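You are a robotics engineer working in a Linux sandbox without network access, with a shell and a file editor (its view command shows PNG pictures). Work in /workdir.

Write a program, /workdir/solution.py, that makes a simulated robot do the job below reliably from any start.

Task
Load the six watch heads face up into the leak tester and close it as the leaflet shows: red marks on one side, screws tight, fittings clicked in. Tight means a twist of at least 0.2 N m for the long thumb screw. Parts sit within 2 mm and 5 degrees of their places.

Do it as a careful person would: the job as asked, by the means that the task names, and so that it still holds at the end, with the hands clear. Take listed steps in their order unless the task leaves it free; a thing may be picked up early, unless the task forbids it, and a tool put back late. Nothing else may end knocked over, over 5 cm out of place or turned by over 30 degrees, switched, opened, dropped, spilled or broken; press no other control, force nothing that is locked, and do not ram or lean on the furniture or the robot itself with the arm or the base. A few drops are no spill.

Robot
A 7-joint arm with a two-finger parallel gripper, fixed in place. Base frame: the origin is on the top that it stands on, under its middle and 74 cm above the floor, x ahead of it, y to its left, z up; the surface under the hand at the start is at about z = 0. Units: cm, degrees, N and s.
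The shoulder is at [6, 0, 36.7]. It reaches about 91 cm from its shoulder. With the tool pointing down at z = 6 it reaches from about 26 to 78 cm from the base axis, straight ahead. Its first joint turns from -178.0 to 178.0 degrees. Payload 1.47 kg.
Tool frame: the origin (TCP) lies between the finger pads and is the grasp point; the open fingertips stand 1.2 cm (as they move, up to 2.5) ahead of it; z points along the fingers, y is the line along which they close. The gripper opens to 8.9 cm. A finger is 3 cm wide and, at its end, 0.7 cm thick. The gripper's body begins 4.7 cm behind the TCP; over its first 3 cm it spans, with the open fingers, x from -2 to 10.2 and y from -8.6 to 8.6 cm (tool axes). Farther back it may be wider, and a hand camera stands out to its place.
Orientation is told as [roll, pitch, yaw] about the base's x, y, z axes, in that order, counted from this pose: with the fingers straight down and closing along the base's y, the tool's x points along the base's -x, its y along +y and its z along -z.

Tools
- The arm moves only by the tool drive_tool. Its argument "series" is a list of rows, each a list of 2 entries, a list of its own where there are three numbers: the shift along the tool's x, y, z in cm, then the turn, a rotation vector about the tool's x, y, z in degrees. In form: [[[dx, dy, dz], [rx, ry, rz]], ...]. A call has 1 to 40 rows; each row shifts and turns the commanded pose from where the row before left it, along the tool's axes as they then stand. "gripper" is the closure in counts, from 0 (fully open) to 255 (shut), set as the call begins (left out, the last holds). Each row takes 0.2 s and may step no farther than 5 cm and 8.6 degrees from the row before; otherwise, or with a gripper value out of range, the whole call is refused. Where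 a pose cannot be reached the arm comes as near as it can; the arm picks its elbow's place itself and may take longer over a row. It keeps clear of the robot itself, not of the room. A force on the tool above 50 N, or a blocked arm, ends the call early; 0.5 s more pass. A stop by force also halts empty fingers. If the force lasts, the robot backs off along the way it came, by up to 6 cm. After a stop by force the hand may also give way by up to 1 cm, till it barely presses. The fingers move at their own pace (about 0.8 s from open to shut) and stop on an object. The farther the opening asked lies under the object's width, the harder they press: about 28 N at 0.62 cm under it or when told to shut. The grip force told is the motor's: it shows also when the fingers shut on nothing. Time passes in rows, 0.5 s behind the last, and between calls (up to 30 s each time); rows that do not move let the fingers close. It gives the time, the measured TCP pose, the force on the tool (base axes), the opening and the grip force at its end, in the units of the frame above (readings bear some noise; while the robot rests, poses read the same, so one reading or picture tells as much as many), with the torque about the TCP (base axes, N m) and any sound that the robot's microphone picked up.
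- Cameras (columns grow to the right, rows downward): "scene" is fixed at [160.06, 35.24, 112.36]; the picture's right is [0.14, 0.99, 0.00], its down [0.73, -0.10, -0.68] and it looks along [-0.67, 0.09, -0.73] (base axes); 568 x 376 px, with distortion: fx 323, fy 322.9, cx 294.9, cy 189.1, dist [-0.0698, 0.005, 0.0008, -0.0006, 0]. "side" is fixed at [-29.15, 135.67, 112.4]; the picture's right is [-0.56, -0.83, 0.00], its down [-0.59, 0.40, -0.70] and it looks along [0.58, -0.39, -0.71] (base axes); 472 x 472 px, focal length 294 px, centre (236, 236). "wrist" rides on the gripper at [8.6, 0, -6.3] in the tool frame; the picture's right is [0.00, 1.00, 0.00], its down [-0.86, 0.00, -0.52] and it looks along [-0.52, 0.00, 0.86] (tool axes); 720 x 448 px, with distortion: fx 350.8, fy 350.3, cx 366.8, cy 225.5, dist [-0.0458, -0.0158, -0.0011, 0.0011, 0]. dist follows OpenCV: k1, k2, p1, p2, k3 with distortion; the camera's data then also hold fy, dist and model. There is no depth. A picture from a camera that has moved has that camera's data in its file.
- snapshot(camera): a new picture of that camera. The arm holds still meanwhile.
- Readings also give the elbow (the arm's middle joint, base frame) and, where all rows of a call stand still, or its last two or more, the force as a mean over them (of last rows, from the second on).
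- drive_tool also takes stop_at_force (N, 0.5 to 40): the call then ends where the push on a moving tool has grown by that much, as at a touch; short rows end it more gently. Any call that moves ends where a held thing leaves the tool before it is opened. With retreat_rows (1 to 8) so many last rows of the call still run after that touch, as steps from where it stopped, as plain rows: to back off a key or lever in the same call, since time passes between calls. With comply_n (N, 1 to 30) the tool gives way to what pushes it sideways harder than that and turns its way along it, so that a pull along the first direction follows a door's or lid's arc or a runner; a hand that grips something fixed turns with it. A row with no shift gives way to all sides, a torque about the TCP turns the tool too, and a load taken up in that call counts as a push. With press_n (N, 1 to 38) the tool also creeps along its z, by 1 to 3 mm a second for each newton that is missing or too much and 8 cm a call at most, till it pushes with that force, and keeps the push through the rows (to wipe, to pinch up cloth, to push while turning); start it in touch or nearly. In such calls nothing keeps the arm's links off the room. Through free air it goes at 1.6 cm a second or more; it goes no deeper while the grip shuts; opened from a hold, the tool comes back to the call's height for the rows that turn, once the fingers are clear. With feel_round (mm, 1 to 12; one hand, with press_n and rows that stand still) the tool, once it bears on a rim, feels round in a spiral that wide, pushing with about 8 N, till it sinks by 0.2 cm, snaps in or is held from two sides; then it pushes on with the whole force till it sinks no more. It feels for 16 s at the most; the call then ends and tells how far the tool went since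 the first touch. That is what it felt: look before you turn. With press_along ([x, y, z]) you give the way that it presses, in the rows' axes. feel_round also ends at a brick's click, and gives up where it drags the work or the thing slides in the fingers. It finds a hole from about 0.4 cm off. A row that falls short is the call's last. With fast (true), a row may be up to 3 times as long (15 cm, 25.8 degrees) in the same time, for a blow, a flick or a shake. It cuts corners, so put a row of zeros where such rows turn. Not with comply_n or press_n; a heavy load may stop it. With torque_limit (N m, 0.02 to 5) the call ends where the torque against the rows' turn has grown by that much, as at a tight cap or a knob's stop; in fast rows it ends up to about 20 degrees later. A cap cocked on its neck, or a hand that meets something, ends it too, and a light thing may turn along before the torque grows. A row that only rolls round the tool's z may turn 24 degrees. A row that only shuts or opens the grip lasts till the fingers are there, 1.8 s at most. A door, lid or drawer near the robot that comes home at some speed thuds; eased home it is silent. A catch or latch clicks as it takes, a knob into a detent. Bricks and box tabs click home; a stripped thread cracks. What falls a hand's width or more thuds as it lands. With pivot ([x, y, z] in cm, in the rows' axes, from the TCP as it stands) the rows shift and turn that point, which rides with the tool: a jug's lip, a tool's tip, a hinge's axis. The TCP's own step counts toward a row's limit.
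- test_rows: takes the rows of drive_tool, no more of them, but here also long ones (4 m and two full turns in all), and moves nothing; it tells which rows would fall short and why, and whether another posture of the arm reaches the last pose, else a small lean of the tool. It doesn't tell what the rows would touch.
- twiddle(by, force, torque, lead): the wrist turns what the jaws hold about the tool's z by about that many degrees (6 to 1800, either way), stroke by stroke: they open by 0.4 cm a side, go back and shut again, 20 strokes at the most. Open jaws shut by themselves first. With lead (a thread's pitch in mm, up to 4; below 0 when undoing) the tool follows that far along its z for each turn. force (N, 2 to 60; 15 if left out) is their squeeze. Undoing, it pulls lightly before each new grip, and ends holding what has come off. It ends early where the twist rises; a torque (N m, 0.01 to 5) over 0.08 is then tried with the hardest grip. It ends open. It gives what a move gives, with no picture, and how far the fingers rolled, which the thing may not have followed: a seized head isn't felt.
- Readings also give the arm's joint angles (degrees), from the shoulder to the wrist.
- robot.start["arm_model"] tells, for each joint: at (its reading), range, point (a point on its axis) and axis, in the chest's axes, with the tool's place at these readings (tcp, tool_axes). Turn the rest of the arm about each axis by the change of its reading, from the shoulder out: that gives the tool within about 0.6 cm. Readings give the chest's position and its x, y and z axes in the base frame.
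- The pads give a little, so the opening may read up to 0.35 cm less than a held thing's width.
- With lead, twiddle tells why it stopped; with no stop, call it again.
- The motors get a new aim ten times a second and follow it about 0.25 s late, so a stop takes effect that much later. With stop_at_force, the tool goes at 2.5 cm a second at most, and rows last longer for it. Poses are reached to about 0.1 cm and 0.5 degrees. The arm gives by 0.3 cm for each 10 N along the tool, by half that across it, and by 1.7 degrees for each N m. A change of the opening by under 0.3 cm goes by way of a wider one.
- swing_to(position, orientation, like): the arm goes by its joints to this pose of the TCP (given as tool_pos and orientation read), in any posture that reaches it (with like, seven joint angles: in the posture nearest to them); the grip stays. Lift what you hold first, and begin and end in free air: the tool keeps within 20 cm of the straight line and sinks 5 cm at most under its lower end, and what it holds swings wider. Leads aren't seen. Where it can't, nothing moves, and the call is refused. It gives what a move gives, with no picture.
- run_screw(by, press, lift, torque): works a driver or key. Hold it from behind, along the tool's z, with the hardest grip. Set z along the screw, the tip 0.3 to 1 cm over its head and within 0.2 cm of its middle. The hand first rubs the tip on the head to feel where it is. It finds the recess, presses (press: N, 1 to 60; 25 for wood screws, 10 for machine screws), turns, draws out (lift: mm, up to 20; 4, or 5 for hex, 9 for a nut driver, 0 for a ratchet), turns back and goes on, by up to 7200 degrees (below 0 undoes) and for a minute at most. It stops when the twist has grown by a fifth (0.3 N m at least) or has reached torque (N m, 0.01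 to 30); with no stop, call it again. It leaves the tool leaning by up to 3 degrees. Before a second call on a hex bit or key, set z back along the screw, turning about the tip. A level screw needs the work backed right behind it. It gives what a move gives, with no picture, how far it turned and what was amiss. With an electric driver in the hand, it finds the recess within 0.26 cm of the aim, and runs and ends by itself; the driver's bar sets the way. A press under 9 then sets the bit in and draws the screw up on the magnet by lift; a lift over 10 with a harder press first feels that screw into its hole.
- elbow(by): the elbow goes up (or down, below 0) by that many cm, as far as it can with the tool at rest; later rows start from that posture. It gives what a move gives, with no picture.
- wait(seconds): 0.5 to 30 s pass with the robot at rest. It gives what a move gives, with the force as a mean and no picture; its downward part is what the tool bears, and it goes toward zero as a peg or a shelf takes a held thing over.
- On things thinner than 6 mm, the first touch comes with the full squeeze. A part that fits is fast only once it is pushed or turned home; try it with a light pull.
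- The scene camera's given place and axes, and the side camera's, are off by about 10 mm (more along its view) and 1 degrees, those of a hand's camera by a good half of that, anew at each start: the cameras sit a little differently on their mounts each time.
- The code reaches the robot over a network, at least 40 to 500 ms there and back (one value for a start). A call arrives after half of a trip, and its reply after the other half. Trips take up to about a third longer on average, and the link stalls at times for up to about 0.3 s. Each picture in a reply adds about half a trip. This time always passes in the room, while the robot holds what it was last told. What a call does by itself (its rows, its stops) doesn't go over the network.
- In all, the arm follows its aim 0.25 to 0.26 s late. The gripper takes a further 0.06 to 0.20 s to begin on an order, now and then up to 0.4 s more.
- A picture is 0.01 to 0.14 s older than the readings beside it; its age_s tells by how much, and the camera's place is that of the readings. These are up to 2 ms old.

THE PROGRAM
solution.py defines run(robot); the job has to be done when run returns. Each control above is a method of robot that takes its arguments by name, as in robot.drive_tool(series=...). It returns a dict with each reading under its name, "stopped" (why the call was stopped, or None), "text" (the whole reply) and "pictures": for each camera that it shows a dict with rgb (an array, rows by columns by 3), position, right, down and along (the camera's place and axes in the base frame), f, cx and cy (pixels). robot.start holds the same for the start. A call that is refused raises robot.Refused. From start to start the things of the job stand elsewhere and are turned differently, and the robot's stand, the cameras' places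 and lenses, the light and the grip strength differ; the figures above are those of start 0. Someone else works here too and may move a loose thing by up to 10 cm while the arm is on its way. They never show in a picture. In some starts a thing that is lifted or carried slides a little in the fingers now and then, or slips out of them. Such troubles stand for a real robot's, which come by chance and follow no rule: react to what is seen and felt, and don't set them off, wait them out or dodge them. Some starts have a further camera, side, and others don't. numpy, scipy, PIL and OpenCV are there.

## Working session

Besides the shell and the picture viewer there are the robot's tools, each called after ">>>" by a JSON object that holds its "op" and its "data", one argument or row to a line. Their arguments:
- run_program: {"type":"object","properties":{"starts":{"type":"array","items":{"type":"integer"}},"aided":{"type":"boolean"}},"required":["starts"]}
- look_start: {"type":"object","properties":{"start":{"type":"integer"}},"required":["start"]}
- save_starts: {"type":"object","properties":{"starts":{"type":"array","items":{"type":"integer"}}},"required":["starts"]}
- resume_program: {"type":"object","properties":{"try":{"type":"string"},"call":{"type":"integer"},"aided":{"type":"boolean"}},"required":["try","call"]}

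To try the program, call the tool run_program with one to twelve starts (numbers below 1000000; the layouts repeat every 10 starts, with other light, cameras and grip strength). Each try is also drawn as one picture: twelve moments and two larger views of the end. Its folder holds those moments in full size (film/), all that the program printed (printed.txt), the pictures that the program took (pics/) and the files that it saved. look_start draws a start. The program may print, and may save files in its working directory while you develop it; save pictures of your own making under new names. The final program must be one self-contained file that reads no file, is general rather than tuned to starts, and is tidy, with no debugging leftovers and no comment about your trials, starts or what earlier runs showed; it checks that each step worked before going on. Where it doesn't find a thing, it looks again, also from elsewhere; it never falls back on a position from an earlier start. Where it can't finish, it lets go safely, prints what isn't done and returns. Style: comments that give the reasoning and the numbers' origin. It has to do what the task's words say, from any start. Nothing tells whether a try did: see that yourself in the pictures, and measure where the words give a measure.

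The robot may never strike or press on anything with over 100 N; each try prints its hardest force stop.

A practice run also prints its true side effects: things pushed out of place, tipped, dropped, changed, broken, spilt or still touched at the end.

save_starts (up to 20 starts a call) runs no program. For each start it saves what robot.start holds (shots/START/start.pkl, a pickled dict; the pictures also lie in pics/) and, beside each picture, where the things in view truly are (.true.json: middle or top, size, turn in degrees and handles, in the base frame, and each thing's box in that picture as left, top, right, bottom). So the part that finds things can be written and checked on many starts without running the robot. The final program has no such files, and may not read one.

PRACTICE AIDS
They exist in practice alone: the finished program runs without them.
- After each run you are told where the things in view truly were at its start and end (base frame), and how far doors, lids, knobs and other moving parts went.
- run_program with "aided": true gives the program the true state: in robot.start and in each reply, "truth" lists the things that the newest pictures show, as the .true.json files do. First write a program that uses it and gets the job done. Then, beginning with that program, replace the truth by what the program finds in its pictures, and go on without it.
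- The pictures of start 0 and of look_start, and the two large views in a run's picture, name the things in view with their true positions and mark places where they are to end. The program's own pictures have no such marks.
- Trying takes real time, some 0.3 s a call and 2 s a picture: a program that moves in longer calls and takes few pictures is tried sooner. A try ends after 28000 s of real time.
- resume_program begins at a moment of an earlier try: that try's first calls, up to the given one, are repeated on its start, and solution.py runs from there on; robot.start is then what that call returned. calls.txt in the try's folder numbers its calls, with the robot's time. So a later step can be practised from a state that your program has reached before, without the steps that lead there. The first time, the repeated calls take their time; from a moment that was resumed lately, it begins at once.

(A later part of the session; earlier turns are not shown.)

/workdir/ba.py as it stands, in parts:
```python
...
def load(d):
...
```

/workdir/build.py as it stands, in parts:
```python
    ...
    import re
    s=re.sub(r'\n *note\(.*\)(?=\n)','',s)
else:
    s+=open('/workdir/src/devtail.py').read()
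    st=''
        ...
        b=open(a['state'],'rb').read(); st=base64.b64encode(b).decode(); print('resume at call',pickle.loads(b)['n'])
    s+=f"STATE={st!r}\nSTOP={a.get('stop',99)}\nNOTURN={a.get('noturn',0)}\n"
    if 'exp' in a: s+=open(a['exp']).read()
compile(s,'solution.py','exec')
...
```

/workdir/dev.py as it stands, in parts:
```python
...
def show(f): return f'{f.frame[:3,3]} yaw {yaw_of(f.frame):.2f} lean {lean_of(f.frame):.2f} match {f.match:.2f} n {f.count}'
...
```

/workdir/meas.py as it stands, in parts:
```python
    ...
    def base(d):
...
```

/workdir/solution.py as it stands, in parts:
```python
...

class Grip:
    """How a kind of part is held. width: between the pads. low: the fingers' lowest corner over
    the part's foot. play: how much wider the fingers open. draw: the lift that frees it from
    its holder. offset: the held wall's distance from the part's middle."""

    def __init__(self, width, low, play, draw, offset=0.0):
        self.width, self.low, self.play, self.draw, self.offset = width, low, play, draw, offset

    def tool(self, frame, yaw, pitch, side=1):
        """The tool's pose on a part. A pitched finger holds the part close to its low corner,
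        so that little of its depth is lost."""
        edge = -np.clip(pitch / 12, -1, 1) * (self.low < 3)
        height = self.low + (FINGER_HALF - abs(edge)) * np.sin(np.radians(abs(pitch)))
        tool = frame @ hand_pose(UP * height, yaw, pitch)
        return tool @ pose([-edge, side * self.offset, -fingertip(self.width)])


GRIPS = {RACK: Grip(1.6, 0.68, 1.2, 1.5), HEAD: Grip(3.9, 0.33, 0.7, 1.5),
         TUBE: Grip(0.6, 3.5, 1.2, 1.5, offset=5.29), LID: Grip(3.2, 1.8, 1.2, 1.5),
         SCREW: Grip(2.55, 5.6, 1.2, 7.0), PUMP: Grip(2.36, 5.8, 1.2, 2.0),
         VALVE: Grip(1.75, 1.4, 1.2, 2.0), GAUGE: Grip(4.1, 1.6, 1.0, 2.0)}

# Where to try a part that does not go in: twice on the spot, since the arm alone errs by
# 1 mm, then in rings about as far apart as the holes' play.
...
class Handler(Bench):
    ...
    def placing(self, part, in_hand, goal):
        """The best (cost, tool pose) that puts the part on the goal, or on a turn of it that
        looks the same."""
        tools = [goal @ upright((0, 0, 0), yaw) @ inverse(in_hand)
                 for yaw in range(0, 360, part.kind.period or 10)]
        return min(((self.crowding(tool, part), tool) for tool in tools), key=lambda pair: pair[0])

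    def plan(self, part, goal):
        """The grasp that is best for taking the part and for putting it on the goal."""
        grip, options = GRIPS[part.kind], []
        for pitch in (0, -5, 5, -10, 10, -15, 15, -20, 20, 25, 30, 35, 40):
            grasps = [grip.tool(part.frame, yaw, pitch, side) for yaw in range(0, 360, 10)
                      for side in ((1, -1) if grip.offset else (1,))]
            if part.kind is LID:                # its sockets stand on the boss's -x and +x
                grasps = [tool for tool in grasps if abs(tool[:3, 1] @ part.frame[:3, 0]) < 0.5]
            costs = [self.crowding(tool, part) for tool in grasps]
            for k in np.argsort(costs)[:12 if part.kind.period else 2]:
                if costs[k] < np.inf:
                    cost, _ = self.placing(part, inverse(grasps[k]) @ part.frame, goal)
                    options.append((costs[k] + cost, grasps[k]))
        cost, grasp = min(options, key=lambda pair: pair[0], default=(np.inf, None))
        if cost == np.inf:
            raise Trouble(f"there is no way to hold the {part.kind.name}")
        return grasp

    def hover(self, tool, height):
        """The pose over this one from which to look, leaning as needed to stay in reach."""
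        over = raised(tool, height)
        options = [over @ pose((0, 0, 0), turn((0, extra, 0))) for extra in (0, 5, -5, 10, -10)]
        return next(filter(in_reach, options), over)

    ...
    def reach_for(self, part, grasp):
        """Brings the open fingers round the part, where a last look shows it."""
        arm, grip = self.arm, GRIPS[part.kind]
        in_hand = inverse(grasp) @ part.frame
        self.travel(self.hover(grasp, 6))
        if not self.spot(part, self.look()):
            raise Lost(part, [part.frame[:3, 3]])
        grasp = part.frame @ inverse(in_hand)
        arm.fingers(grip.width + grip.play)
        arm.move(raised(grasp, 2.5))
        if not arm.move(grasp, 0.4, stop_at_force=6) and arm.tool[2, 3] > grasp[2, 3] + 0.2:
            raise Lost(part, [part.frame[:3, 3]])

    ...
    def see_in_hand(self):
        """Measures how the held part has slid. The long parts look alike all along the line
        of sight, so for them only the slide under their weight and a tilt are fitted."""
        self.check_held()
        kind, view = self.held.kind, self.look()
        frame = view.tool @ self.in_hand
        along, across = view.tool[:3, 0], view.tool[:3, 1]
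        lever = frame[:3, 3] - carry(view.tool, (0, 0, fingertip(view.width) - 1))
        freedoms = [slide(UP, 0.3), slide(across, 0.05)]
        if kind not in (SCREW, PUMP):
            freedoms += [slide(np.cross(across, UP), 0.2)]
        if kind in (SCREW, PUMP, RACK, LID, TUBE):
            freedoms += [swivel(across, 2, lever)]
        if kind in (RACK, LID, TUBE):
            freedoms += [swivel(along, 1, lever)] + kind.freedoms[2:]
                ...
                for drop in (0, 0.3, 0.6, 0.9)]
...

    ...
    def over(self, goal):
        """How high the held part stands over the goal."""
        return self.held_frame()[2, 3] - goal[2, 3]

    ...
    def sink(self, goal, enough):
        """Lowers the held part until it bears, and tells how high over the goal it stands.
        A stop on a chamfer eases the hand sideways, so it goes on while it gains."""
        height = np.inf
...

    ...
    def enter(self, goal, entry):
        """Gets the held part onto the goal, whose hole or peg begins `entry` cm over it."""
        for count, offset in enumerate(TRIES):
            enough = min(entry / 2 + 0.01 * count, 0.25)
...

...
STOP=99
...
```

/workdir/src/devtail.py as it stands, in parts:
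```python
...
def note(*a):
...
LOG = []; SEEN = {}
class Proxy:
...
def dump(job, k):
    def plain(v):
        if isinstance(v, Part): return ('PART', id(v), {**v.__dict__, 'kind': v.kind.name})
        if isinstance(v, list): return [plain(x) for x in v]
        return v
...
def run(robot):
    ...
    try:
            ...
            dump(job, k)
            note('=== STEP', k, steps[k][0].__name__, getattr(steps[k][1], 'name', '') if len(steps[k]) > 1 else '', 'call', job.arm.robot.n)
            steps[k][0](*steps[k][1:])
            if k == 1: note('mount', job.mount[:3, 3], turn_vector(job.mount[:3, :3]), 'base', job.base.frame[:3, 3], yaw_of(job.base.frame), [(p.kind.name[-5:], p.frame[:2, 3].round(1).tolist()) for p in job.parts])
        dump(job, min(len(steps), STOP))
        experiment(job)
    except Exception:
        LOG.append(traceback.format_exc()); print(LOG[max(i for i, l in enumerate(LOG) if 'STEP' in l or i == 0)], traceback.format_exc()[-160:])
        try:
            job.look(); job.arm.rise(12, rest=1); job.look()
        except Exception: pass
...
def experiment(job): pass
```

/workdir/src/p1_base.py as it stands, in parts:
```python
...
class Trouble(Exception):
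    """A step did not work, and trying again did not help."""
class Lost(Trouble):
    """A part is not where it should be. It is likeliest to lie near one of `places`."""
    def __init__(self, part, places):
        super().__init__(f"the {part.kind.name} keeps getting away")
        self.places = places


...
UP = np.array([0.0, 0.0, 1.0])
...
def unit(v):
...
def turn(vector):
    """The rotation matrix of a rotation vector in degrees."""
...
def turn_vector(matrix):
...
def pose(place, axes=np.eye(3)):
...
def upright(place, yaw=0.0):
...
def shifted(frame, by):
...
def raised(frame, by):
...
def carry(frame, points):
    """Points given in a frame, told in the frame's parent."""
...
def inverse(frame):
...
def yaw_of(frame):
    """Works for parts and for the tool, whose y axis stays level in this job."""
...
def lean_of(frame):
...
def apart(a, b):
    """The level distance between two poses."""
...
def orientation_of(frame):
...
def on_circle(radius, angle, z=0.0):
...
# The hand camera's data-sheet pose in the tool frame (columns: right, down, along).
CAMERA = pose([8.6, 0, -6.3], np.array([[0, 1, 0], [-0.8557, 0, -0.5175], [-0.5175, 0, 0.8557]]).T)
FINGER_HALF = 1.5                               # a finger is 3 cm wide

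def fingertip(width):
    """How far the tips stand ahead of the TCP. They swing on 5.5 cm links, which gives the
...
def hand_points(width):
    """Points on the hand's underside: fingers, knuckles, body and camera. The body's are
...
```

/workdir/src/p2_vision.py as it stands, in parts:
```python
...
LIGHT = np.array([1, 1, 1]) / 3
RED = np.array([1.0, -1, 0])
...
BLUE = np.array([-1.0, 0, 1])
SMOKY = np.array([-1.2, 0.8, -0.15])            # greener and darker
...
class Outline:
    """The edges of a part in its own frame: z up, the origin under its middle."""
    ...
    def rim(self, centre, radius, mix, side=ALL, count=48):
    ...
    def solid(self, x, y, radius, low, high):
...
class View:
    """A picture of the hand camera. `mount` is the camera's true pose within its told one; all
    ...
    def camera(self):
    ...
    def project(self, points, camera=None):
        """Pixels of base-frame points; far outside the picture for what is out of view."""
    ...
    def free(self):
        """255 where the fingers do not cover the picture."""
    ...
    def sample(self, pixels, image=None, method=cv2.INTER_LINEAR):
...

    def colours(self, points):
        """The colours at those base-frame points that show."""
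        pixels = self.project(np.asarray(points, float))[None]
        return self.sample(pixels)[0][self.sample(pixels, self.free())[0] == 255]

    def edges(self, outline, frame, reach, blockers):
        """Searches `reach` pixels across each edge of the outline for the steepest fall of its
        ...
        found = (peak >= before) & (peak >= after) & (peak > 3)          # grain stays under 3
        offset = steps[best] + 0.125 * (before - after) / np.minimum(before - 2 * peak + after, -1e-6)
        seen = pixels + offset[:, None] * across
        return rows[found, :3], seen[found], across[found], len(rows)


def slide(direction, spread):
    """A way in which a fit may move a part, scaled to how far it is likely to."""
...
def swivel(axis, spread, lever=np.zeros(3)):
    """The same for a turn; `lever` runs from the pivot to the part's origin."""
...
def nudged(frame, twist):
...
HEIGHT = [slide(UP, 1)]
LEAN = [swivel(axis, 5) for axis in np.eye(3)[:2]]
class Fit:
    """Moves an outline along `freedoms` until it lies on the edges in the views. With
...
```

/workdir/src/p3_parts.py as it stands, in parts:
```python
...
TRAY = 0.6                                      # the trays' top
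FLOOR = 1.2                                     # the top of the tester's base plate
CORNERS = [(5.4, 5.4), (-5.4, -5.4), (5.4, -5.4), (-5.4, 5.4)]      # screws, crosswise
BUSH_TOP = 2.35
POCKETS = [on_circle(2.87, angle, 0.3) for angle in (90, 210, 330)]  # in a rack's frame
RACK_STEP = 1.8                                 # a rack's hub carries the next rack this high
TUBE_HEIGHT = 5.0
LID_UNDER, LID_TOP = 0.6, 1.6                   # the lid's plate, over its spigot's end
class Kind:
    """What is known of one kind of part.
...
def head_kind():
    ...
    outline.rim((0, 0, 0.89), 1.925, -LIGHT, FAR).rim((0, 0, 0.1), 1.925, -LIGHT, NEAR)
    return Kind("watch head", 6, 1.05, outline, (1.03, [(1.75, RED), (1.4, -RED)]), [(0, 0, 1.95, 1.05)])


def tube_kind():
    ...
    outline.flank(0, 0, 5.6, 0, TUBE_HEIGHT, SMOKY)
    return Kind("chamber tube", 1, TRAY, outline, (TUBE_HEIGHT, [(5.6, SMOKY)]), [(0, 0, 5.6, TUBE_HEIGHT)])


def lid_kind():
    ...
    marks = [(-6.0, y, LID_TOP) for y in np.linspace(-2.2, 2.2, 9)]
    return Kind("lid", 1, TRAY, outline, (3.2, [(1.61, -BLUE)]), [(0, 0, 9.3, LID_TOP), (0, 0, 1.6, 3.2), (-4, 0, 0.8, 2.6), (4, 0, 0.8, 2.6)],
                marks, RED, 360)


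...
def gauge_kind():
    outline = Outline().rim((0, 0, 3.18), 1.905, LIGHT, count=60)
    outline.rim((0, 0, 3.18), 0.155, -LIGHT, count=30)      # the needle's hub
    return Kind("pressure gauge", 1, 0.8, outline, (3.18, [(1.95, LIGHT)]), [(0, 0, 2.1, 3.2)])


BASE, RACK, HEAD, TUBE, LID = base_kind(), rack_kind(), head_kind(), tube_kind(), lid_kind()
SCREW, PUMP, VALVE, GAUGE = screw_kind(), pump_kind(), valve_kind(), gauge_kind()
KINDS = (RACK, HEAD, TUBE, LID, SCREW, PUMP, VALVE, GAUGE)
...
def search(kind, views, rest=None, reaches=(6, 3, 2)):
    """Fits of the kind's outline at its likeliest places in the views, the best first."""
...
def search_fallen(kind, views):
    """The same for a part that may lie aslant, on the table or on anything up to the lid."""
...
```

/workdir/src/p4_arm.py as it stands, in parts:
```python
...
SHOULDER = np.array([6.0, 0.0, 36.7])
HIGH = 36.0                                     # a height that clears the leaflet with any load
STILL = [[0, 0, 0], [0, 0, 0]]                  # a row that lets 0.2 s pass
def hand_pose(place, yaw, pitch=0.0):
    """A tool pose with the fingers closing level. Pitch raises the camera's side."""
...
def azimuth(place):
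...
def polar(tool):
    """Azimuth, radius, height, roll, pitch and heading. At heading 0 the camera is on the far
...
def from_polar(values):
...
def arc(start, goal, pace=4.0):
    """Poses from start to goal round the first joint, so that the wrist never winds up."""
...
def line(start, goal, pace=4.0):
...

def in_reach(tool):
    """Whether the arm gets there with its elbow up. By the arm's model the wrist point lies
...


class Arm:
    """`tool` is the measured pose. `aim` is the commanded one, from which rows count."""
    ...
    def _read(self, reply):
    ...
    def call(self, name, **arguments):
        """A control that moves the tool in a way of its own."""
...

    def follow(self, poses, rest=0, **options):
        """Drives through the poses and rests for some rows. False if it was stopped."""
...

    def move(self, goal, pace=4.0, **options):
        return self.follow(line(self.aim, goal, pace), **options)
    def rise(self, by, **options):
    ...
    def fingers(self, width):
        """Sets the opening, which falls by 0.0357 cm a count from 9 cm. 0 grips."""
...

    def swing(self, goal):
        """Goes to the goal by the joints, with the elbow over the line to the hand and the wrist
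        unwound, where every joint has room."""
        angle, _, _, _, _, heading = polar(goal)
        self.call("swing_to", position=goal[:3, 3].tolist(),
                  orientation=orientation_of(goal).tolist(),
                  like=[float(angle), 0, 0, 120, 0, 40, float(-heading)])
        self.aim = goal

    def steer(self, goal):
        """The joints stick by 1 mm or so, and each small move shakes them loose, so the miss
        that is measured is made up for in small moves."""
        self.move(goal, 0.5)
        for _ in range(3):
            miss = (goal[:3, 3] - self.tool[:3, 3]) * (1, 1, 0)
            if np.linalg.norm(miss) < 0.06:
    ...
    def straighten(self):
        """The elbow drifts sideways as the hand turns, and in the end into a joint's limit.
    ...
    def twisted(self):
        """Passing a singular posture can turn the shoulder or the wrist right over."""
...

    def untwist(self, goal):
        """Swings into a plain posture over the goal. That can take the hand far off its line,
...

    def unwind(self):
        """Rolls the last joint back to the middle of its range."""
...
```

View /workdir/v/m.png

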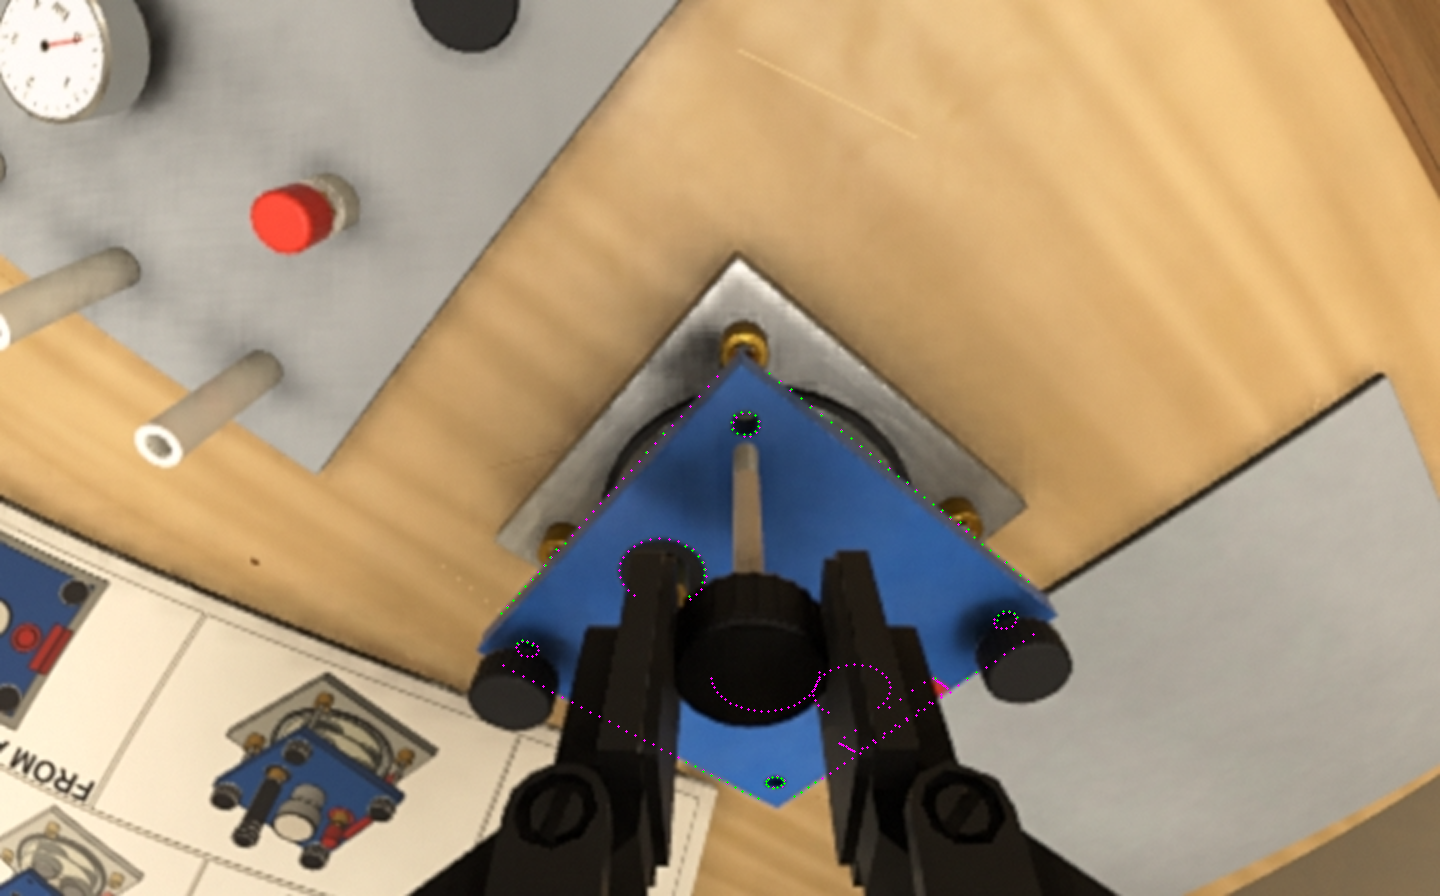

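```bash
cd /workdir && cp -r src src_old1 && python3 - <<'E'
import re
def sub(f,a,b):
    s=open(f).read(); assert s.count(a)==1,(f,a,s.count(a)); open(f,'w').write(s.replace(a,b))
f='src/p1_base.py'
sub(f,'''        self.places = places
''','''        self.part, self.places = part, places
''')
sub(f,'''CAMERA = pose([8.6, 0, -6.3], np.array([[0, 1, 0], [-0.8557, 0, -0.5175], [-0.5175, 0, 0.8557]]).T)''',
'''CAMERA = pose([8.6, 0, -6.3],
              np.array([[0, 1, 0], [-0.8557, 0, -0.5175], [-0.5175, 0, 0.8557]]).T)''')
f='src/p2_vision.py'
sub(f,'''        offset = steps[best] + 0.125 * (before - after) / np.minimum(before - 2 * peak + after, -1e-6)
''','''        bend = np.minimum(before - 2 * peak + after, -1e-6)
        offset = steps[best] + 0.125 * (before - after) / bend           # the parabola's top
''')
sub(f,'''    def colours(self, points):
        """The colours at those base-frame points that show."""
        pixels = self.project(np.asarray(points, float))[None]
        return self.sample(pixels)[0][self.sample(pixels, self.free())[0] == 255]

''','')
f='src/p3_parts.py'
sub(f,'''    return Kind("watch head", 6, 1.05, outline, (1.03, [(1.75, RED), (1.4, -RED)]), [(0, 0, 1.95, 1.05)])''',
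'''    return Kind("watch head", 6, 1.05, outline, (1.03, [(1.75, RED), (1.4, -RED)]),
                [(0, 0, 1.95, 1.05)])''')
sub(f,'''    return Kind("chamber tube", 1, TRAY, outline, (TUBE_HEIGHT, [(5.6, SMOKY)]), [(0, 0, 5.6, TUBE_HEIGHT)])''',
'''    return Kind("chamber tube", 1, TRAY, outline, (TUBE_HEIGHT, [(5.6, SMOKY)]),
                [(0, 0, 5.6, TUBE_HEIGHT)])''')
sub(f,'''    return Kind("lid", 1, TRAY, outline, (3.2, [(1.61, -BLUE)]), [(0, 0, 9.3, LID_TOP), (0, 0, 1.6, 3.2), (-4, 0, 0.8, 2.6), (4, 0, 0.8, 2.6)],
                marks, RED, 360)''','''    solids = [(0, 0, 9.3, LID_TOP), (0, 0, 1.6, 3.2), (-4, 0, 0.8, 2.6), (4, 0, 0.8, 2.6)]
    return Kind("lid", 1, TRAY, outline, (3.2, [(1.61, -BLUE)]), solids, marks, RED, 360)''')
sub(f,'''    outline = Outline().rim((0, 0, 3.18), 1.905, LIGHT, count=60)
    outline.rim((0, 0, 3.18), 0.155, -LIGHT, count=30)      # the needle's hub
''','''    """The needle's hub counts as much as the dial's edge, which a gleaming bezel can hide."""
    outline = Outline().rim((0, 0, 3.18), 1.905, LIGHT).rim((0, 0, 3.18), 0.155, -LIGHT)
''')
sub(f,'''BUSH_TOP = 2.35
''','''BUSH_TOP = 2.35                                 # the threaded bushes that take the screws
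''')
f='src/p4_arm.py'
s=open(f).read()
a=s.index('def in_reach'); b=s.index('class Arm:')
s=s[:a]+'''def stretch(tool):
    """How far the wrist point is from the shoulder. By the arm's model it lies 24.7 cm behind
    the TCP and 7.6 cm inward."""
    along = tool[:3, 2]
    flange = tool[:3, 3] - 24.7 * along - SHOULDER
    outward = unit(flange * (1, 1, 0))
    return np.linalg.norm(flange - 7.6 * unit(outward - (outward @ along) * along))


def in_reach(tool):
    """Whether the arm gets there with its elbow up. The elbow's limits keep the stretch between
    13.4 and 64.9 cm, and a sideways lean uses up the last joint's +-175 degrees."""
    angle, _, _, _, _, heading = polar(tool)
    sideways = np.degrees(np.arcsin(abs(on_circle(1, angle + 90) @ tool[:3, 2])))
    return 14.0 < stretch(tool) < 63.6 and abs(heading) + 2 * sideways < 150


'''+s[b:]
a=s.index('    def follow('); b=s.index('    def move(')
s=s[:a]+'''    def there(self):
        """Whether the tool is at its aim, but for what the arm gives under a load."""
        miss = inverse(self.aim) @ self.tool
        return np.linalg.norm(miss[:3, 3]) < 0.5 and np.linalg.norm(turn_vector(miss[:3, :3])) < 3

    def follow(self, poses, rest=0, **options):
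        """Drives through the poses and rests for some rows. False if it did not get there."""
        steps = [inverse(a) @ b for a, b in zip([self.aim] + poses, poses)]
        rows = [[step[:3, 3].tolist(), turn_vector(step[:3, :3]).tolist()] for step in steps]
        rows += [STILL] * rest
        start, self.aim = self.aim, (poses or [self.aim])[-1]
        for first in range(0, len(rows), 40):
            self._read(self.robot.drive_tool(series=rows[first:first + 40], **options))
            stop = self.reply["stopped"] or ""
            if "as far along" in stop:          # a touch leaves the aim on the rows' line
                way = self.aim[:3, 3] - start[:3, 3]
                share = (self.aim[:3, 3] - self.tool[:3, 3]) @ way / (way @ way + 1e-9)
                self.aim = shifted(self.aim, -share * way)
                return False
            if stop or "out of reach" in self.reply["text"]:
                self.aim = self.tool
                return False
        if not self.there():                    # near its limits the arm lags
            self._read(self.robot.drive_tool(series=[STILL] * 3))
        return self.there()

'''+s[b:]
a=s.index('    def swing('); b=s.index('    def steer(')
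s=s[:a]+'''    def swing(self, goal):
        """Goes to the goal by the joints, with the elbow over the line to the hand and the wrist
        unwound, where every joint has room. False if there is no such way."""
        angle, _, _, _, _, heading = polar(goal)
        try:
            self.call("swing_to", position=goal[:3, 3].tolist(),
                      orientation=orientation_of(goal).tolist(),
                      like=[float(angle), 0, 0, 120, 0, 40, float(-heading)])
        except self.robot.Refused:
            return False
        if not self.reply["stopped"]:
            self.aim = goal
        return not self.reply["stopped"]

'''+s[b:]
a=s.index('    def untwist('); b=s.index('    def unwind(')
s=s[:a]+'''    def climb(self):
        self.rise(max(HIGH - self.aim[2, 3], 0))

    def untwist(self, goal):
        """Swings into a plain posture over the goal. That can take the hand far off its line,
        so it is done at a height that clears the leaflet."""
        self.climb()
        options = (raised(goal, HIGH - goal[2, 3]),
                   from_polar([azimuth(self.aim[:3, 3]), 44, HIGH, 0, 0, 0]))
        return any(map(self.swing, filter(in_reach, options)))

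'''+s[b:]
open(f,'w').write(s)
E
cat > src/p5_bench.py <<'E'
# ----------------------------------------------------------------------------------------
# The bench: what stands where, and how the hand gets about
# ----------------------------------------------------------------------------------------

# A true fit matches 0.6 and more unless it is in glare. A false one reaches 0.45 in a search
# of the whole bench, but only 0.25 at one given place.
SURE, LIKELY = 0.55, 0.4


class Part:
    def __init__(self, kind, frame):
        self.kind, self.frame = kind, frame
        self.fitted = False                     # it sits in the tester
        self.shunned = []                       # closing directions in which the fingers met something

    def solids(self, frame=None):
        """Rows of (x, y, radius, low, top) in the base frame."""
        frame = self.frame if frame is None else frame
        return [(*carry(frame, (x, y, 0))[:2], radius, frame[2, 3], frame[2, 3] + top)
                for x, y, radius, top in self.kind.solids]


def gaps(points, solids):
    """For each point, about how far it is from the nearest solid."""
    x, y, radius, _, top = np.array(solids).T
    sideways = np.hypot(points[:, :1] - x, points[:, 1:2] - y) - radius
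    return np.maximum(sideways, points[:, 2:] - top).min(axis=1)


def view_pose(target, distance, heading, pitch):
    """The tool pose that has the target in the middle of the picture."""
    tool = hand_pose(target, azimuth(target) + 180 + heading, pitch)
    return shifted(tool, target - carry(tool @ CAMERA, (0, 0, distance)))


class Bench:
    def __init__(self, robot):
        self.arm = Arm(robot)
        self.mount = np.eye(4)
        self.base = None
        self.parts = []
        self.stands = []                        # solids of the leaflet's and the screws' stands
        self.unknown = 9.0                      # how high things not yet found may reach
        self.held = None                        # the part in the hand
        self.in_hand = None                     # its frame in the tool's

    def held_frame(self):
        return self.arm.tool @ self.in_hand

    def standing(self, without=None):
        return [solid for part in [self.base] + self.parts
                if part is not without and part is not self.held for solid in part.solids()]

    def solids(self, without=None):
        """All that the hand must keep off. Beside a part that lies on the bare table, the
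        fingers may go below the trays' top."""
        floor = min(self.unknown, without.frame[2, 3]) if without else self.unknown
        return [(0, 0, 500, 0, floor)] + self.stands + self.standing(without)

    def blockers(self, without=None):
        """All that may hide a part from the camera."""
        return self.standing(without) + (self.held.solids(self.held_frame()) if self.held else [])

    def route(self, goal):
        """Up, over and down to the goal, as low as leaves 1.5 cm to spare."""
        start, points = self.arm.aim, hand_points(self.arm.width)
        if self.held:
            reach = max(solid[2] for solid in self.held.kind.solids)
            foot = [on_circle(r, a) for r in (reach / 2, reach) for a in range(0, 360, 15)]
            points = np.vstack([points, carry(self.in_hand, foot)])
        solids = self.solids()
        for height in np.arange(min(start[2, 3], goal[2, 3], HIGH), HIGH + 1, 1.0):
            first, last = [raised(end, max(height - end[2, 3], 0)) for end in (start, goal)]
            if all(gaps(carry(tool, points), solids).min() > 1.5
                   for tool in [first] + arc(first, last, 1.5)):
                break
        return line(start, first) + arc(first, last) + line(last, goal)

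    def travel(self, goal):
        """Goes to the goal; a second time from a fresh posture if the arm does not get there,
        or ends so twisted that it may not get on."""
        arm = self.arm
        for fresh in (arm.twisted(), True):
            if fresh:
                note("UNTWIST", arm.joints)
                arm.untwist(goal)
            way = self.route(goal)
            arrived = arm.follow(way, rest=1)
            if self.held:
                self.check_held(way)
            if arrived:
                arm.straighten()
                if fresh or self.held or not arm.twisted():
                    return
        raise Trouble("the hand was stopped on its way")

    def check_held(self, way=()):
        """If the part has left the fingers, it fell somewhere along the way so far."""
        if self.arm.width > GRIPS[self.held.kind].width - 0.4:
            return
        here = self.arm.tool
        way = list(way) or [here]
        way = way[:np.argmin([apart(tool, here) for tool in way]) + 1]
        places = [carry(tool @ self.in_hand, (0, 0, 0)) * (1, 1, 0) for tool in way[::-4]]
        note("SLIP", self.held.kind.name, places)
        raise Lost(self.held, places)

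    def look(self):
        picture = self.arm.robot.snapshot(camera="wrist")["pictures"]["wrist"]
        return View(picture, self.arm.width, self.mount)

    def look_from(self, tool):
        self.travel(tool)
        return self.look()

    def views_of(self, target, distance):
        """Two views of a place from different sides, as far as the hand gets there."""
        views = []
        for side in (1, -1):
            options = [view_pose(target, distance + more, side * heading, pitch)
                       for more in (0, 6) for heading in (35, 70, 15, 110)
                       for pitch in (15, 25, 5, 35, -5, 45, -15)]
            for tool in filter(in_reach, options):
                if gaps(carry(tool, hand_points(self.arm.width)), self.solids()).min() > 2:
                    views.append(self.look_from(tool))
                    break
        return views

    def glimpse(self, angle):
        """Looks straight down from well over the leaflet. Gives the base's frame, if it shows,
        and the view."""
        arm, tool = self.arm, from_polar([angle, 44, HIGH, 0, 25, 0])
        arm.climb()
        if not arm.swing(tool):
            arm.follow(arc(arm.aim, tool), rest=1)
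        view = self.look()
        fits = search(BASE, [view], reaches=(10, 6, 3, 2))
        note("glimpse", *fits[:2])
        return fits[0].frame if fits and fits[0].match > 0.3 else None, view

    def find_base(self):
        """Turns farther and farther from where the hand began. At the picture's side a finger
        may hide the red mark, so the base is looked at once more from straight above."""
        self.arm.fingers(9)
        first = azimuth(self.arm.aim[:3, 3])
        for offset in (0, -20, 20, -45, 45, -70, 70):
            frame, view = self.glimpse(first + offset)
            if frame is not None:
                frame, view = self.glimpse(azimuth(frame[:3, 3]))
            if frame is not None and self.calibrate(frame, view):
                return
        raise Trouble("the tester's base is nowhere to be seen")

    def calibrate(self, frame, first_view):
        """Fits the camera's mount and the base together. The mount is off by up to 1.2 cm, and
        only views that differ in heading and pitch tell that from an error in the place."""
        self.base = Part(BASE, frame)
        # The leaflet's stand is 42 cm long and 27 cm high, and begins 18 cm to the base's +y.
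        self.stands = [(*carry(frame, (x, 27, 0))[:2], 9, 0, 27) for x in range(-18, 19, 6)]
        centre = frame[:3, 3] + UP * FLOOR
        views = [first_view] + [
            self.look_from(view_pose(centre, *where))
            for where in ((25, 60, 20), (24, 125, 0), (22, 0, 0), (24, -125, 0), (22, -60, 10))]
        fit = Fit(BASE.outline, frame, views, BASE.freedoms, (30, 20, 12, 6, 3, 2, 2),
                  calibrate=True)
        note("calibrated", fit)
        self.base.frame = fit.frame
        if fit.match < 0.7:
            self.mount[:] = np.eye(4)
        return fit.match >= 0.7

    def survey(self):
        """Finds the parts in the trays, which lie at the base's two ends."""
        views = [view for x in (25, -25)
                 for view in self.views_of(carry(self.base.frame, (x, -2, 0)), 33)]
        for kind in KINDS:
            fits = [fit for fit in search(kind, views) if fit.match > SURE][:kind.number]
            note("survey", kind.name, *[fit.match for fit in fits])
            self.parts += [Part(kind, fit.frame) for fit in fits]
        for kind in KINDS:
            while len(self.of_kind(kind)) < kind.number:
                self.parts.append(Part(kind, self.hunt(kind)))
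        self.stands += [(*part.frame[:2, 3], 0.8, 0, 6.8) for part in self.of_kind(SCREW)]
        self.unknown = TRAY

    def of_kind(self, kind):
        return [part for part in self.parts if part.kind is kind]

    def hunt(self, kind, places=(), lost=None):
        """The frame of a part that is lost or not yet known. It is looked for at these places
        first, then all over the bench."""
        others = [part.frame for part in self.of_kind(kind) if part is not lost]
        around = [carry(self.base.frame, (x, y, 0))
                  for y in (0, -15, 12) for x in (18, -18, 34, -34, 0)]
        for place in list(places) + around:
            views = self.views_of(place, 28)
            fits = [fit for fit in search_fallen(kind, views) if fit.match > 0.35 and
                    all(np.linalg.norm((fit.frame - other)[:3, 3]) > 1 for other in others)]
            note("hunt", kind.name, place, *fits[:3])
            if fits:
                views = self.views_of(fits[0].frame[:3, 3], 22) or views
                fit = self.measure(kind, fits[0].frame, views, lost)
                if fit.match > SURE:
                    return fit.frame
        raise Trouble(f"a {kind.name} is nowhere to be seen")

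    def measure(self, kind, frame, views, part):
        """Fits a part with all its freedoms. A flat part can lie aslant on a rim; a slim one
        stands or topples, so that a small lean of it is the fit's error."""
        freedoms, blockers = kind.freedoms + HEIGHT, self.blockers(part)
        for reaches in ((10, 6, 3), (3, 2)):
            fit = Fit(kind.outline, frame, views, freedoms + LEAN, reaches, blockers)
            frame = fit.frame
        note("closer", fit)
        if lean_of(frame) < (1.5 if kind in (RACK, HEAD, LID) else 10):
            middle = carry(frame, UP * kind.rings[0])
            frame = upright(middle - UP * kind.rings[0], yaw_of(frame))
            fit = Fit(kind.outline, frame, views, freedoms, (3, 2), blockers)
        return fit

    def refit(self, part, view, freedoms=None):
        """The part's frame, if it shows near where it was or is hidden; otherwise None. The
        wider search is for a tray that has been nudged."""
        fits = []
        for reaches in ((6, 3, 2), (16, 10, 6, 3, 2)):
            fits.append(Fit(part.kind.outline, part.frame, [view], freedoms or part.kind.freedoms,
                            reaches, self.blockers(part)))
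            note("spot", part.kind.name, fits[-1], fits[-1].frame[:3, 3] - part.frame[:3, 3])
            if fits[0].count < 25:
                return part.frame
            if fits[-1].match > SURE:
                break
        best = max(fits, key=lambda fit: fit.match)
        return best.frame if best.match > LIKELY else None

    def spot(self, part, view, freedoms=None):
        """Brings a part's place up to date; False if it is gone."""
        frame = self.refit(part, view, freedoms)
        if frame is not None:
            part.frame = frame
        return frame is not None


E
cat > src/p6_job.py <<'E'
# ----------------------------------------------------------------------------------------
# Handling parts
# ----------------------------------------------------------------------------------------

# Where to try a part that does not go in: twice on the spot, since the arm alone errs by
# 1 mm, then in rings about as far apart as the holes' play.
TRIES = [np.zeros(3)] * 2 + [on_circle(radius, angle) for radius, step in ((0.13, 90), (0.25, 45))
                             for angle in range(0, 360, step)]


class Handler(Bench):
    def crowding(self, tool, part):
        """A cost for having the open hand there: infinite out of reach, high where it touches,
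        and rising near other things and near the ends of the arm's reach."""
        grip = GRIPS[part.kind]
        drawn = raised(tool, grip.draw + 1)
        if not (in_reach(tool) and in_reach(drawn)):
            return np.inf
        room = gaps(carry(tool, hand_points(grip.width + grip.play)), self.solids(part))
        touch = 50 + 200 * -room.min() if room.min() < 0.02 else 0
        strain = max(16.5 - stretch(drawn), stretch(tool) - 62, 0)
        _, _, _, _, pitch, heading = polar(tool)
        return (touch + np.sum(np.clip(1 - room / 1.2, 0, 1) ** 2) + 3 * strain
                + abs(pitch) / 2 + (heading / 90) ** 2)

    def placing(self, part, in_hand, goal):
        """The best (cost, tool pose) that puts the part on the goal, or on a turn of it that
        looks the same."""
        tools = [goal @ upright((0, 0, 0), yaw) @ inverse(in_hand)
                 for yaw in range(0, 360, part.kind.period or 10)]
        return min(((self.crowding(tool, part), tool) for tool in tools), key=lambda pair: pair[0])

    def plan(self, part, goal):
        """The grasp that is best for taking the part and for putting it on the goal."""
        grip, options = GRIPS[part.kind], []
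        for pitch in (0, -5, 5, -10, 10, -15, 15, -20, 20, 25, 30, 35, 40):
            grasps = [grip.tool(part.frame, yaw, pitch, side) for yaw in range(0, 360, 10)
                      for side in ((1, -1) if grip.offset else (1,))]
            if part.kind is LID:                # its sockets stand on the boss's -x and +x
                grasps = [tool for tool in grasps if abs(tool[:3, 1] @ part.frame[:3, 0]) < 0.5]
            costs = [self.crowding(tool, part) +
                     sum(20 * (tool[:3, 1] @ way) ** 4 for way in part.shunned) for tool in grasps]
            for k in np.argsort(costs)[:12 if part.kind.period else 2]:
                if costs[k] < np.inf:
                    cost, _ = self.placing(part, inverse(grasps[k]) @ part.frame, goal)
                    options.append((costs[k] + cost, grasps[k]))
        cost, grasp = min(options, key=lambda pair: pair[0], default=(np.inf, None))
        note("plan", part.kind.name, cost)
        if cost == np.inf:
            raise Trouble(f"there is no way to hold the {part.kind.name}")
        return grasp

    def hover(self, tool, height):
        """The pose over this one from which to look, leaning as needed to stay in reach."""
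        over = raised(tool, height)
        options = [over @ pose((0, 0, 0), turn((0, extra, 0))) for extra in (0, 5, -5, 10, -10)]
        return next(filter(in_reach, options), over)

    def reach_for(self, part, grasp):
        """Brings the open fingers round the part, where a last look shows it."""
        arm, grip = self.arm, GRIPS[part.kind]
        in_hand = inverse(grasp) @ part.frame
        self.travel(self.hover(grasp, 6))
        if not self.spot(part, self.look()):
            raise Lost(part, [part.frame[:3, 3]])
        grasp = part.frame @ inverse(in_hand)
        arm.fingers(grip.width + grip.play)
        arm.move(raised(grasp, 2.5))
        if not arm.move(grasp, 0.4, stop_at_force=6) and arm.tool[2, 3] > grasp[2, 3] + 0.2:
            part.shunned.append(grasp[:3, 1])
            raise Lost(part, [part.frame[:3, 3]])

    def take(self, part, goal):
        arm, grip = self.arm, GRIPS[part.kind]
        grasp = self.plan(part, goal)
        side = (inverse(grasp) @ part.frame)[1, 3]
        self.reach_for(part, grasp)
        arm.fingers(0)
        if abs(arm.width - grip.width) > 0.4:
            part.shunned.append(grasp[:3, 1])
            raise Lost(part, [part.frame[:3, 3]])
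        self.held, self.in_hand = part, inverse(arm.tool) @ part.frame
        self.in_hand[1, 3] = side               # the fingers centre it between them
        part.fitted = False
        arm.rise(grip.draw, pace=1.0)
        self.check_held()

    def see_in_hand(self):
        """Measures how the held part has slid. The long parts look alike all along the line
        of sight, so for them only the slide under their weight and a tilt are fitted."""
        self.check_held()
        kind, view = self.held.kind, self.look()
        frame = view.tool @ self.in_hand
        along, across = view.tool[:3, 0], view.tool[:3, 1]
        lever = frame[:3, 3] - carry(view.tool, (0, 0, fingertip(view.width) - 1))
        freedoms = [slide(UP, 0.3), slide(across, 0.05)]
        if kind not in (SCREW, PUMP):
            freedoms += [slide(np.cross(across, UP), 0.2)]
        if kind in (SCREW, PUMP, RACK, LID, TUBE):
            freedoms += [swivel(across, 2, lever)]
        if kind in (RACK, LID, TUBE):
            freedoms += [swivel(along, 1, lever)] + kind.freedoms[2:]
        fits = [Fit(kind.bare, raised(frame, -drop), [view], freedoms, (5, 3, 2))
                for drop in (0, 0.3, 0.6, 0.9)]
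        fit = max(fits, key=lambda fit: fit.match)
        note("held", fit, np.array([np.cross(across, UP), across, UP]) @ (fit.frame[:3, 3] - frame[:3, 3]), turn_vector(view.tool[:3, :3].T @ fit.frame[:3, :3] @ frame[:3, :3].T @ view.tool[:3, :3]))
        if fit.match > 0.45:
            self.in_hand = inverse(view.tool) @ fit.frame
        return view

    def over(self, goal):
        """How high the held part stands over the goal."""
        return self.held_frame()[2, 3] - goal[2, 3]

    def steer(self, frame):
        self.arm.steer(frame @ inverse(self.in_hand))
        self.check_held()

    def sink(self, goal, enough):
        """Lowers the held part until it bears, and tells how high over the goal it stands.
        A stop on a chamfer eases the hand sideways, so it goes on while it gains."""
        height = np.inf
        while True:
            last, height = height, self.over(goal)
            note("sink", self.held_frame()[:3, 3] - goal[:3, 3])
            if height < enough or last - height < 0.08:
                return height
            self.arm.rise(-height - 0.4, pace=0.1, stop_at_force=4)
            self.check_held()

    def bring(self, goal, entry, holder):
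        """Carries the held part to over the goal, sees that the holder is still there, and
        gives the turn of the goal that the part is to take."""
        _, tool = self.placing(self.held, self.in_hand, goal)
        goal = tool @ self.in_hand
        self.travel(raised(tool, entry + 1.5))
        if self.refit(holder, self.see_in_hand()) is None:
            raise Lost(holder, [holder.frame[:3, 3]])
        self.steer(raised(goal, entry + 1.5))   # lined up before it passes its neighbours
        return goal

    def enter(self, goal, entry, tries=TRIES):
        """Gets the held part onto the goal, whose hole or peg begins `entry` cm over it.
        False if it still stands too high at the last try."""
        for count, offset in enumerate(tries):
            if count:
                self.arm.rise(entry + 0.35 - self.over(goal), pace=0.5)
            enough = min(entry / 2 + 0.01 * count, 0.25)
            self.steer(shifted(goal, offset + UP * (entry + 0.35)))
            if self.sink(goal, enough) < enough:
                return True
            self.see_in_hand()                  # it may only have slid in the fingers
            if self.over(goal) < enough:
                return True
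        return False

    def release(self, kind):
        """Opens no wider than the neighbours allow, and draws the fingers up off the part."""
        arm, self.held = self.arm, None
        arm.fingers(GRIPS[kind].width + GRIPS[kind].play)
        arm.rise(2.5, pace=1.0)
        arm.move(self.hover(arm.aim, 4), gripper=0, rest=1)

    def let_go(self, frame, holder):
        """Releases the held part, and checks that it stands where it was put. A head may tip
        its rack by 7 degrees until the other two balance it."""
        part = self.held
        part.frame, part.fitted = frame, True
        self.release(part.kind)
        view = self.look()
        self.spot(holder, view)
        give = HEIGHT + LEAN if part.kind is HEAD else [slide(UP, 0.1)]
        seen = self.refit(part, view, part.kind.freedoms + give)
        if seen is None or apart(seen, frame) > (0.5 if part.kind is HEAD else 0.3):
            raise Lost(part, [frame[:3, 3]])
        return view

    def put_back(self):
        """Sets the held part down where it was taken from."""
        kind, home = self.held.kind, self.held.frame
        entry = GRIPS[kind].draw - 1
        self.travel(raised(home @ inverse(self.in_hand), entry + 1.5))
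        self.see_in_hand()
        self.enter(home, entry)
        self.release(kind)


E
python3 - <<'E'
old=open('/workdir/src_old1/p6_job.py').read()
g=old[old.index('class Grip:'):old.index('# Where to try a part')]
s=open('/workdir/src/p4_arm.py').read().rstrip('\n')+'\n\n\n'
g=g.replace('''    def __init__(self, width, low, play, draw, offset=0.0):
        self.width, self.low, self.play, self.draw, self.offset = width, low, play, draw, offset
''','''    def __init__(self, width, low, play, draw, offset=0.0):
        self.width, self.low, self.play, self.draw, self.offset = width, low, play, draw, offset
''')
open('/workdir/src/p4_arm.py','w').write(s+g.rstrip('\n')+'\n\n\n')
E
cat > src/p7_job.py <<'E'
# ----------------------------------------------------------------------------------------
# The job
# ----------------------------------------------------------------------------------------

CLOSED = FLOOR + TUBE_HEIGHT - LID_UNDER        # the height of the lid's foot on the tube
SCREW_START, SCREW_SEAT = 2.3, 1.7              # a screw tip's height before and after turning
LEAD = 0.1                                      # an M6 thread's advance in a turn
TIGHT = 0.3                                     # N m: the 0.2 asked for, and half as much again


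class Job(Handler):
    def __init__(self, robot):
        super().__init__(robot)
        self.screws = []                        # in the order of CORNERS

    @property
    def lid(self):
        return self.of_kind(LID)[0]

    def next_part(self, kind):
        loose = [part for part in self.of_kind(kind) if not part.fitted]
        return min(loose, key=lambda part: apart(part.frame, self.base.frame))

    def install(self, part, holder, seat, insert):
        """Takes a part and has `insert` put it on its seat, a pose in the holder's frame.
        What slips, or what someone has moved, is looked for, and the step begins anew."""
        for _ in range(6):
            try:
                self.take(part, holder.frame @ seat)
                insert(holder.frame @ seat)
                return part
            except Lost as lost:
                note("LOST", lost.part.kind.name)
                if lost.part is holder:
                    self.put_back()
                    self.follow_tester(holder)
                else:
                    self.release(part.kind)
                    part.frame, part.fitted = self.hunt(part.kind, lost.places, part), False
        raise Trouble(f"the {part.kind.name} keeps getting away")

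    def follow_tester(self, holder):
        """Finds the tester again by its base or its lid. All that sits in it went along."""
        frame = self.hunt(holder.kind, [holder.frame[:3, 3]], holder)
        frame = upright((*frame[:2, 3], holder.frame[2, 3]), yaw_of(frame))
        shift = frame @ inverse(holder.frame)
        for part in [self.base] + [part for part in self.parts if part.fitted]:
            part.frame = shift @ part.frame

    def stack(self, part, seat, entry):
        """Sets a part on the base or on what stands there already."""
        def insert(goal):
            goal = self.bring(goal, entry, self.base)
            # A head that hangs on its pocket's rim mostly drops in once it is let go.
            if part.kind is HEAD:
                self.enter(goal, entry, TRIES[:4])
            elif not self.enter(goal, entry):
                raise Trouble(f"the {part.kind.name} does not go on")
            view = self.let_go(goal, self.base)
            if part.kind is not HEAD:           # what follows goes by its true place
                self.spot(part, view)

        return self.install(part, self.base, seat, insert)

    def in_pocket(self, head, seat, views):
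        """Whether a head lies face up and flat; on the pocket's rim it would lean by 4 degrees."""
        goal = self.base.frame @ seat
        fit = self.measure(HEAD, goal, views, head)
        note("pocket", fit, fit.frame[:3, 3] - goal[:3, 3])
        return fit.match > SURE and lean_of(fit.frame) < 3 and apart(fit.frame, goal) < 0.3

    def load_rack(self, level):
        """Puts a rack on its peg, which is 0.7 cm long, and a head in each pocket."""
        rack = self.stack(self.next_part(RACK), pose(UP * level), 0.7)
        seats = [inverse(self.base.frame) @ rack.frame @ pose(pocket) for pocket in POCKETS]
        heads = [self.stack(self.next_part(HEAD), seat, 0.3) for seat in seats]
        for _ in range(3):
            views = self.views_of(rack.frame[:3, 3], 20)
            amiss = [(head, seat) for head, seat in zip(heads, seats)
                     if not self.in_pocket(head, seat, views)]
            if not amiss:
                return
            for head, seat in amiss:
                head.frame = self.hunt(HEAD, [head.frame[:3, 3]], head)
                self.stack(head, seat, 0.3)
        raise Trouble("a watch head does not lie flat in its pocket")

    def put_tube(self):
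        """It is lined up before it passes the upper rack, 4 cm over its seat."""
        self.stack(self.next_part(TUBE), pose(UP * FLOOR), 4.0)

    def put_lid(self):
        """Both frames have the red mark at -x, so the marks come to one side."""
        self.stack(self.lid, pose(UP * CLOSED), LID_UNDER)

    def drop_screw(self, screw, corner):
        """Leads a screw through the lid and lets it go just over its bush: a held screw jerks
        the hand when the thread takes it."""
        def insert(hole):
            hole = self.bring(hole, 1.2, self.lid)
            if not self.enter(hole, 1.2):
                raise Trouble("a screw does not go through the lid")
            bush = pose(carry(self.base.frame, (*corner, SCREW_START)), hole[:3, :3])
            self.steer(raised(bush, 0.45))
            self.let_go(bush, self.lid)

        return self.install(screw, self.lid, pose((*corner, LID_TOP - 1.2)), insert)

    def put_screws(self):
        for corner in CORNERS:
            self.screws.append(self.drop_screw(self.next_part(SCREW), corner))

    def twist(self, screw, degrees):
        """Turns a screw in by so many degrees at most. Tells how far the fingers rolled and
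        whether it came tight, and measures the screw's new height."""
        arm = self.arm
        # Gripped high, so that the fingertips end clear of the lid.
        grasp = GRIPS[SCREW].tool(upright(screw.frame[:3, 3] + UP * 0.4),
                                  azimuth(screw.frame[:3, 3]) + 180, 0)
        self.reach_for(screw, grasp)
        rolled, stop = 0, ""
        while rolled < degrees - 6 and not stop:
            arm.call("twiddle", by=min(degrees - rolled, 1800), lead=10 * LEAD, torque=TIGHT)
            rolled += max(arm.reply.get("fingers rolled", 0), 1)
            stop = arm.reply["stopped"] or ""
        arm.rise(3, pace=1.0)
        arm.unwind()
        arm.swing(raised(grasp, 6))
        screw.frame = raised(screw.frame, -LEAD * rolled / 720)     # between still and driven
        self.spot(screw, self.look(), HEIGHT)
        note("TURNED", rolled, stop, screw.frame[2, 3])
        return rolled, "torque asked" in stop

    def drive_screw(self, number, degrees):
        """Turns a screw until it is tight, or by so many degrees if that is less than the six
        turns that it needs. One that spins on its bush without sinking is put in afresh."""
        screw = self.screws[number]
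        for _ in range(4):
            before = screw.frame[2, 3]
            rolled, tight = self.twist(screw, degrees)
            height = screw.frame[2, 3]
            if tight and height > SCREW_SEAT + 0.3:
                raise Trouble("a screw jams before it is home")
            if tight or rolled >= degrees - 6 and degrees < 2160 and before - height > 0.25:
                return
            if rolled > 1440 and height > SCREW_START - 0.15:
                self.drop_screw(screw, CORNERS[number])
        raise Trouble("a screw does not come tight")

    def tighten(self):
        """Crosswise, and the first only once the one across from it holds the lid level.
        Each screw eases those before it a little, so these are tried once more."""
        self.drive_screw(0, 1900)
        for number in (1, 0, 2, 3, 1, 0, 2):
            self.drive_screw(number, 2900)

    def click_in(self, kind, x, foot, depth):
        """Presses a fitting into the socket at `x` on the lid, where its foot ends at the height
        `foot`, `depth` under the socket's mouth."""
        arm = self.arm

        def press(feel):
            """18 N overcomes the catch. Feeling round finds a hole, but drags a fitting that is
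            in its hole already. The arm gives 0.03 cm for each newton, which is then eased."""
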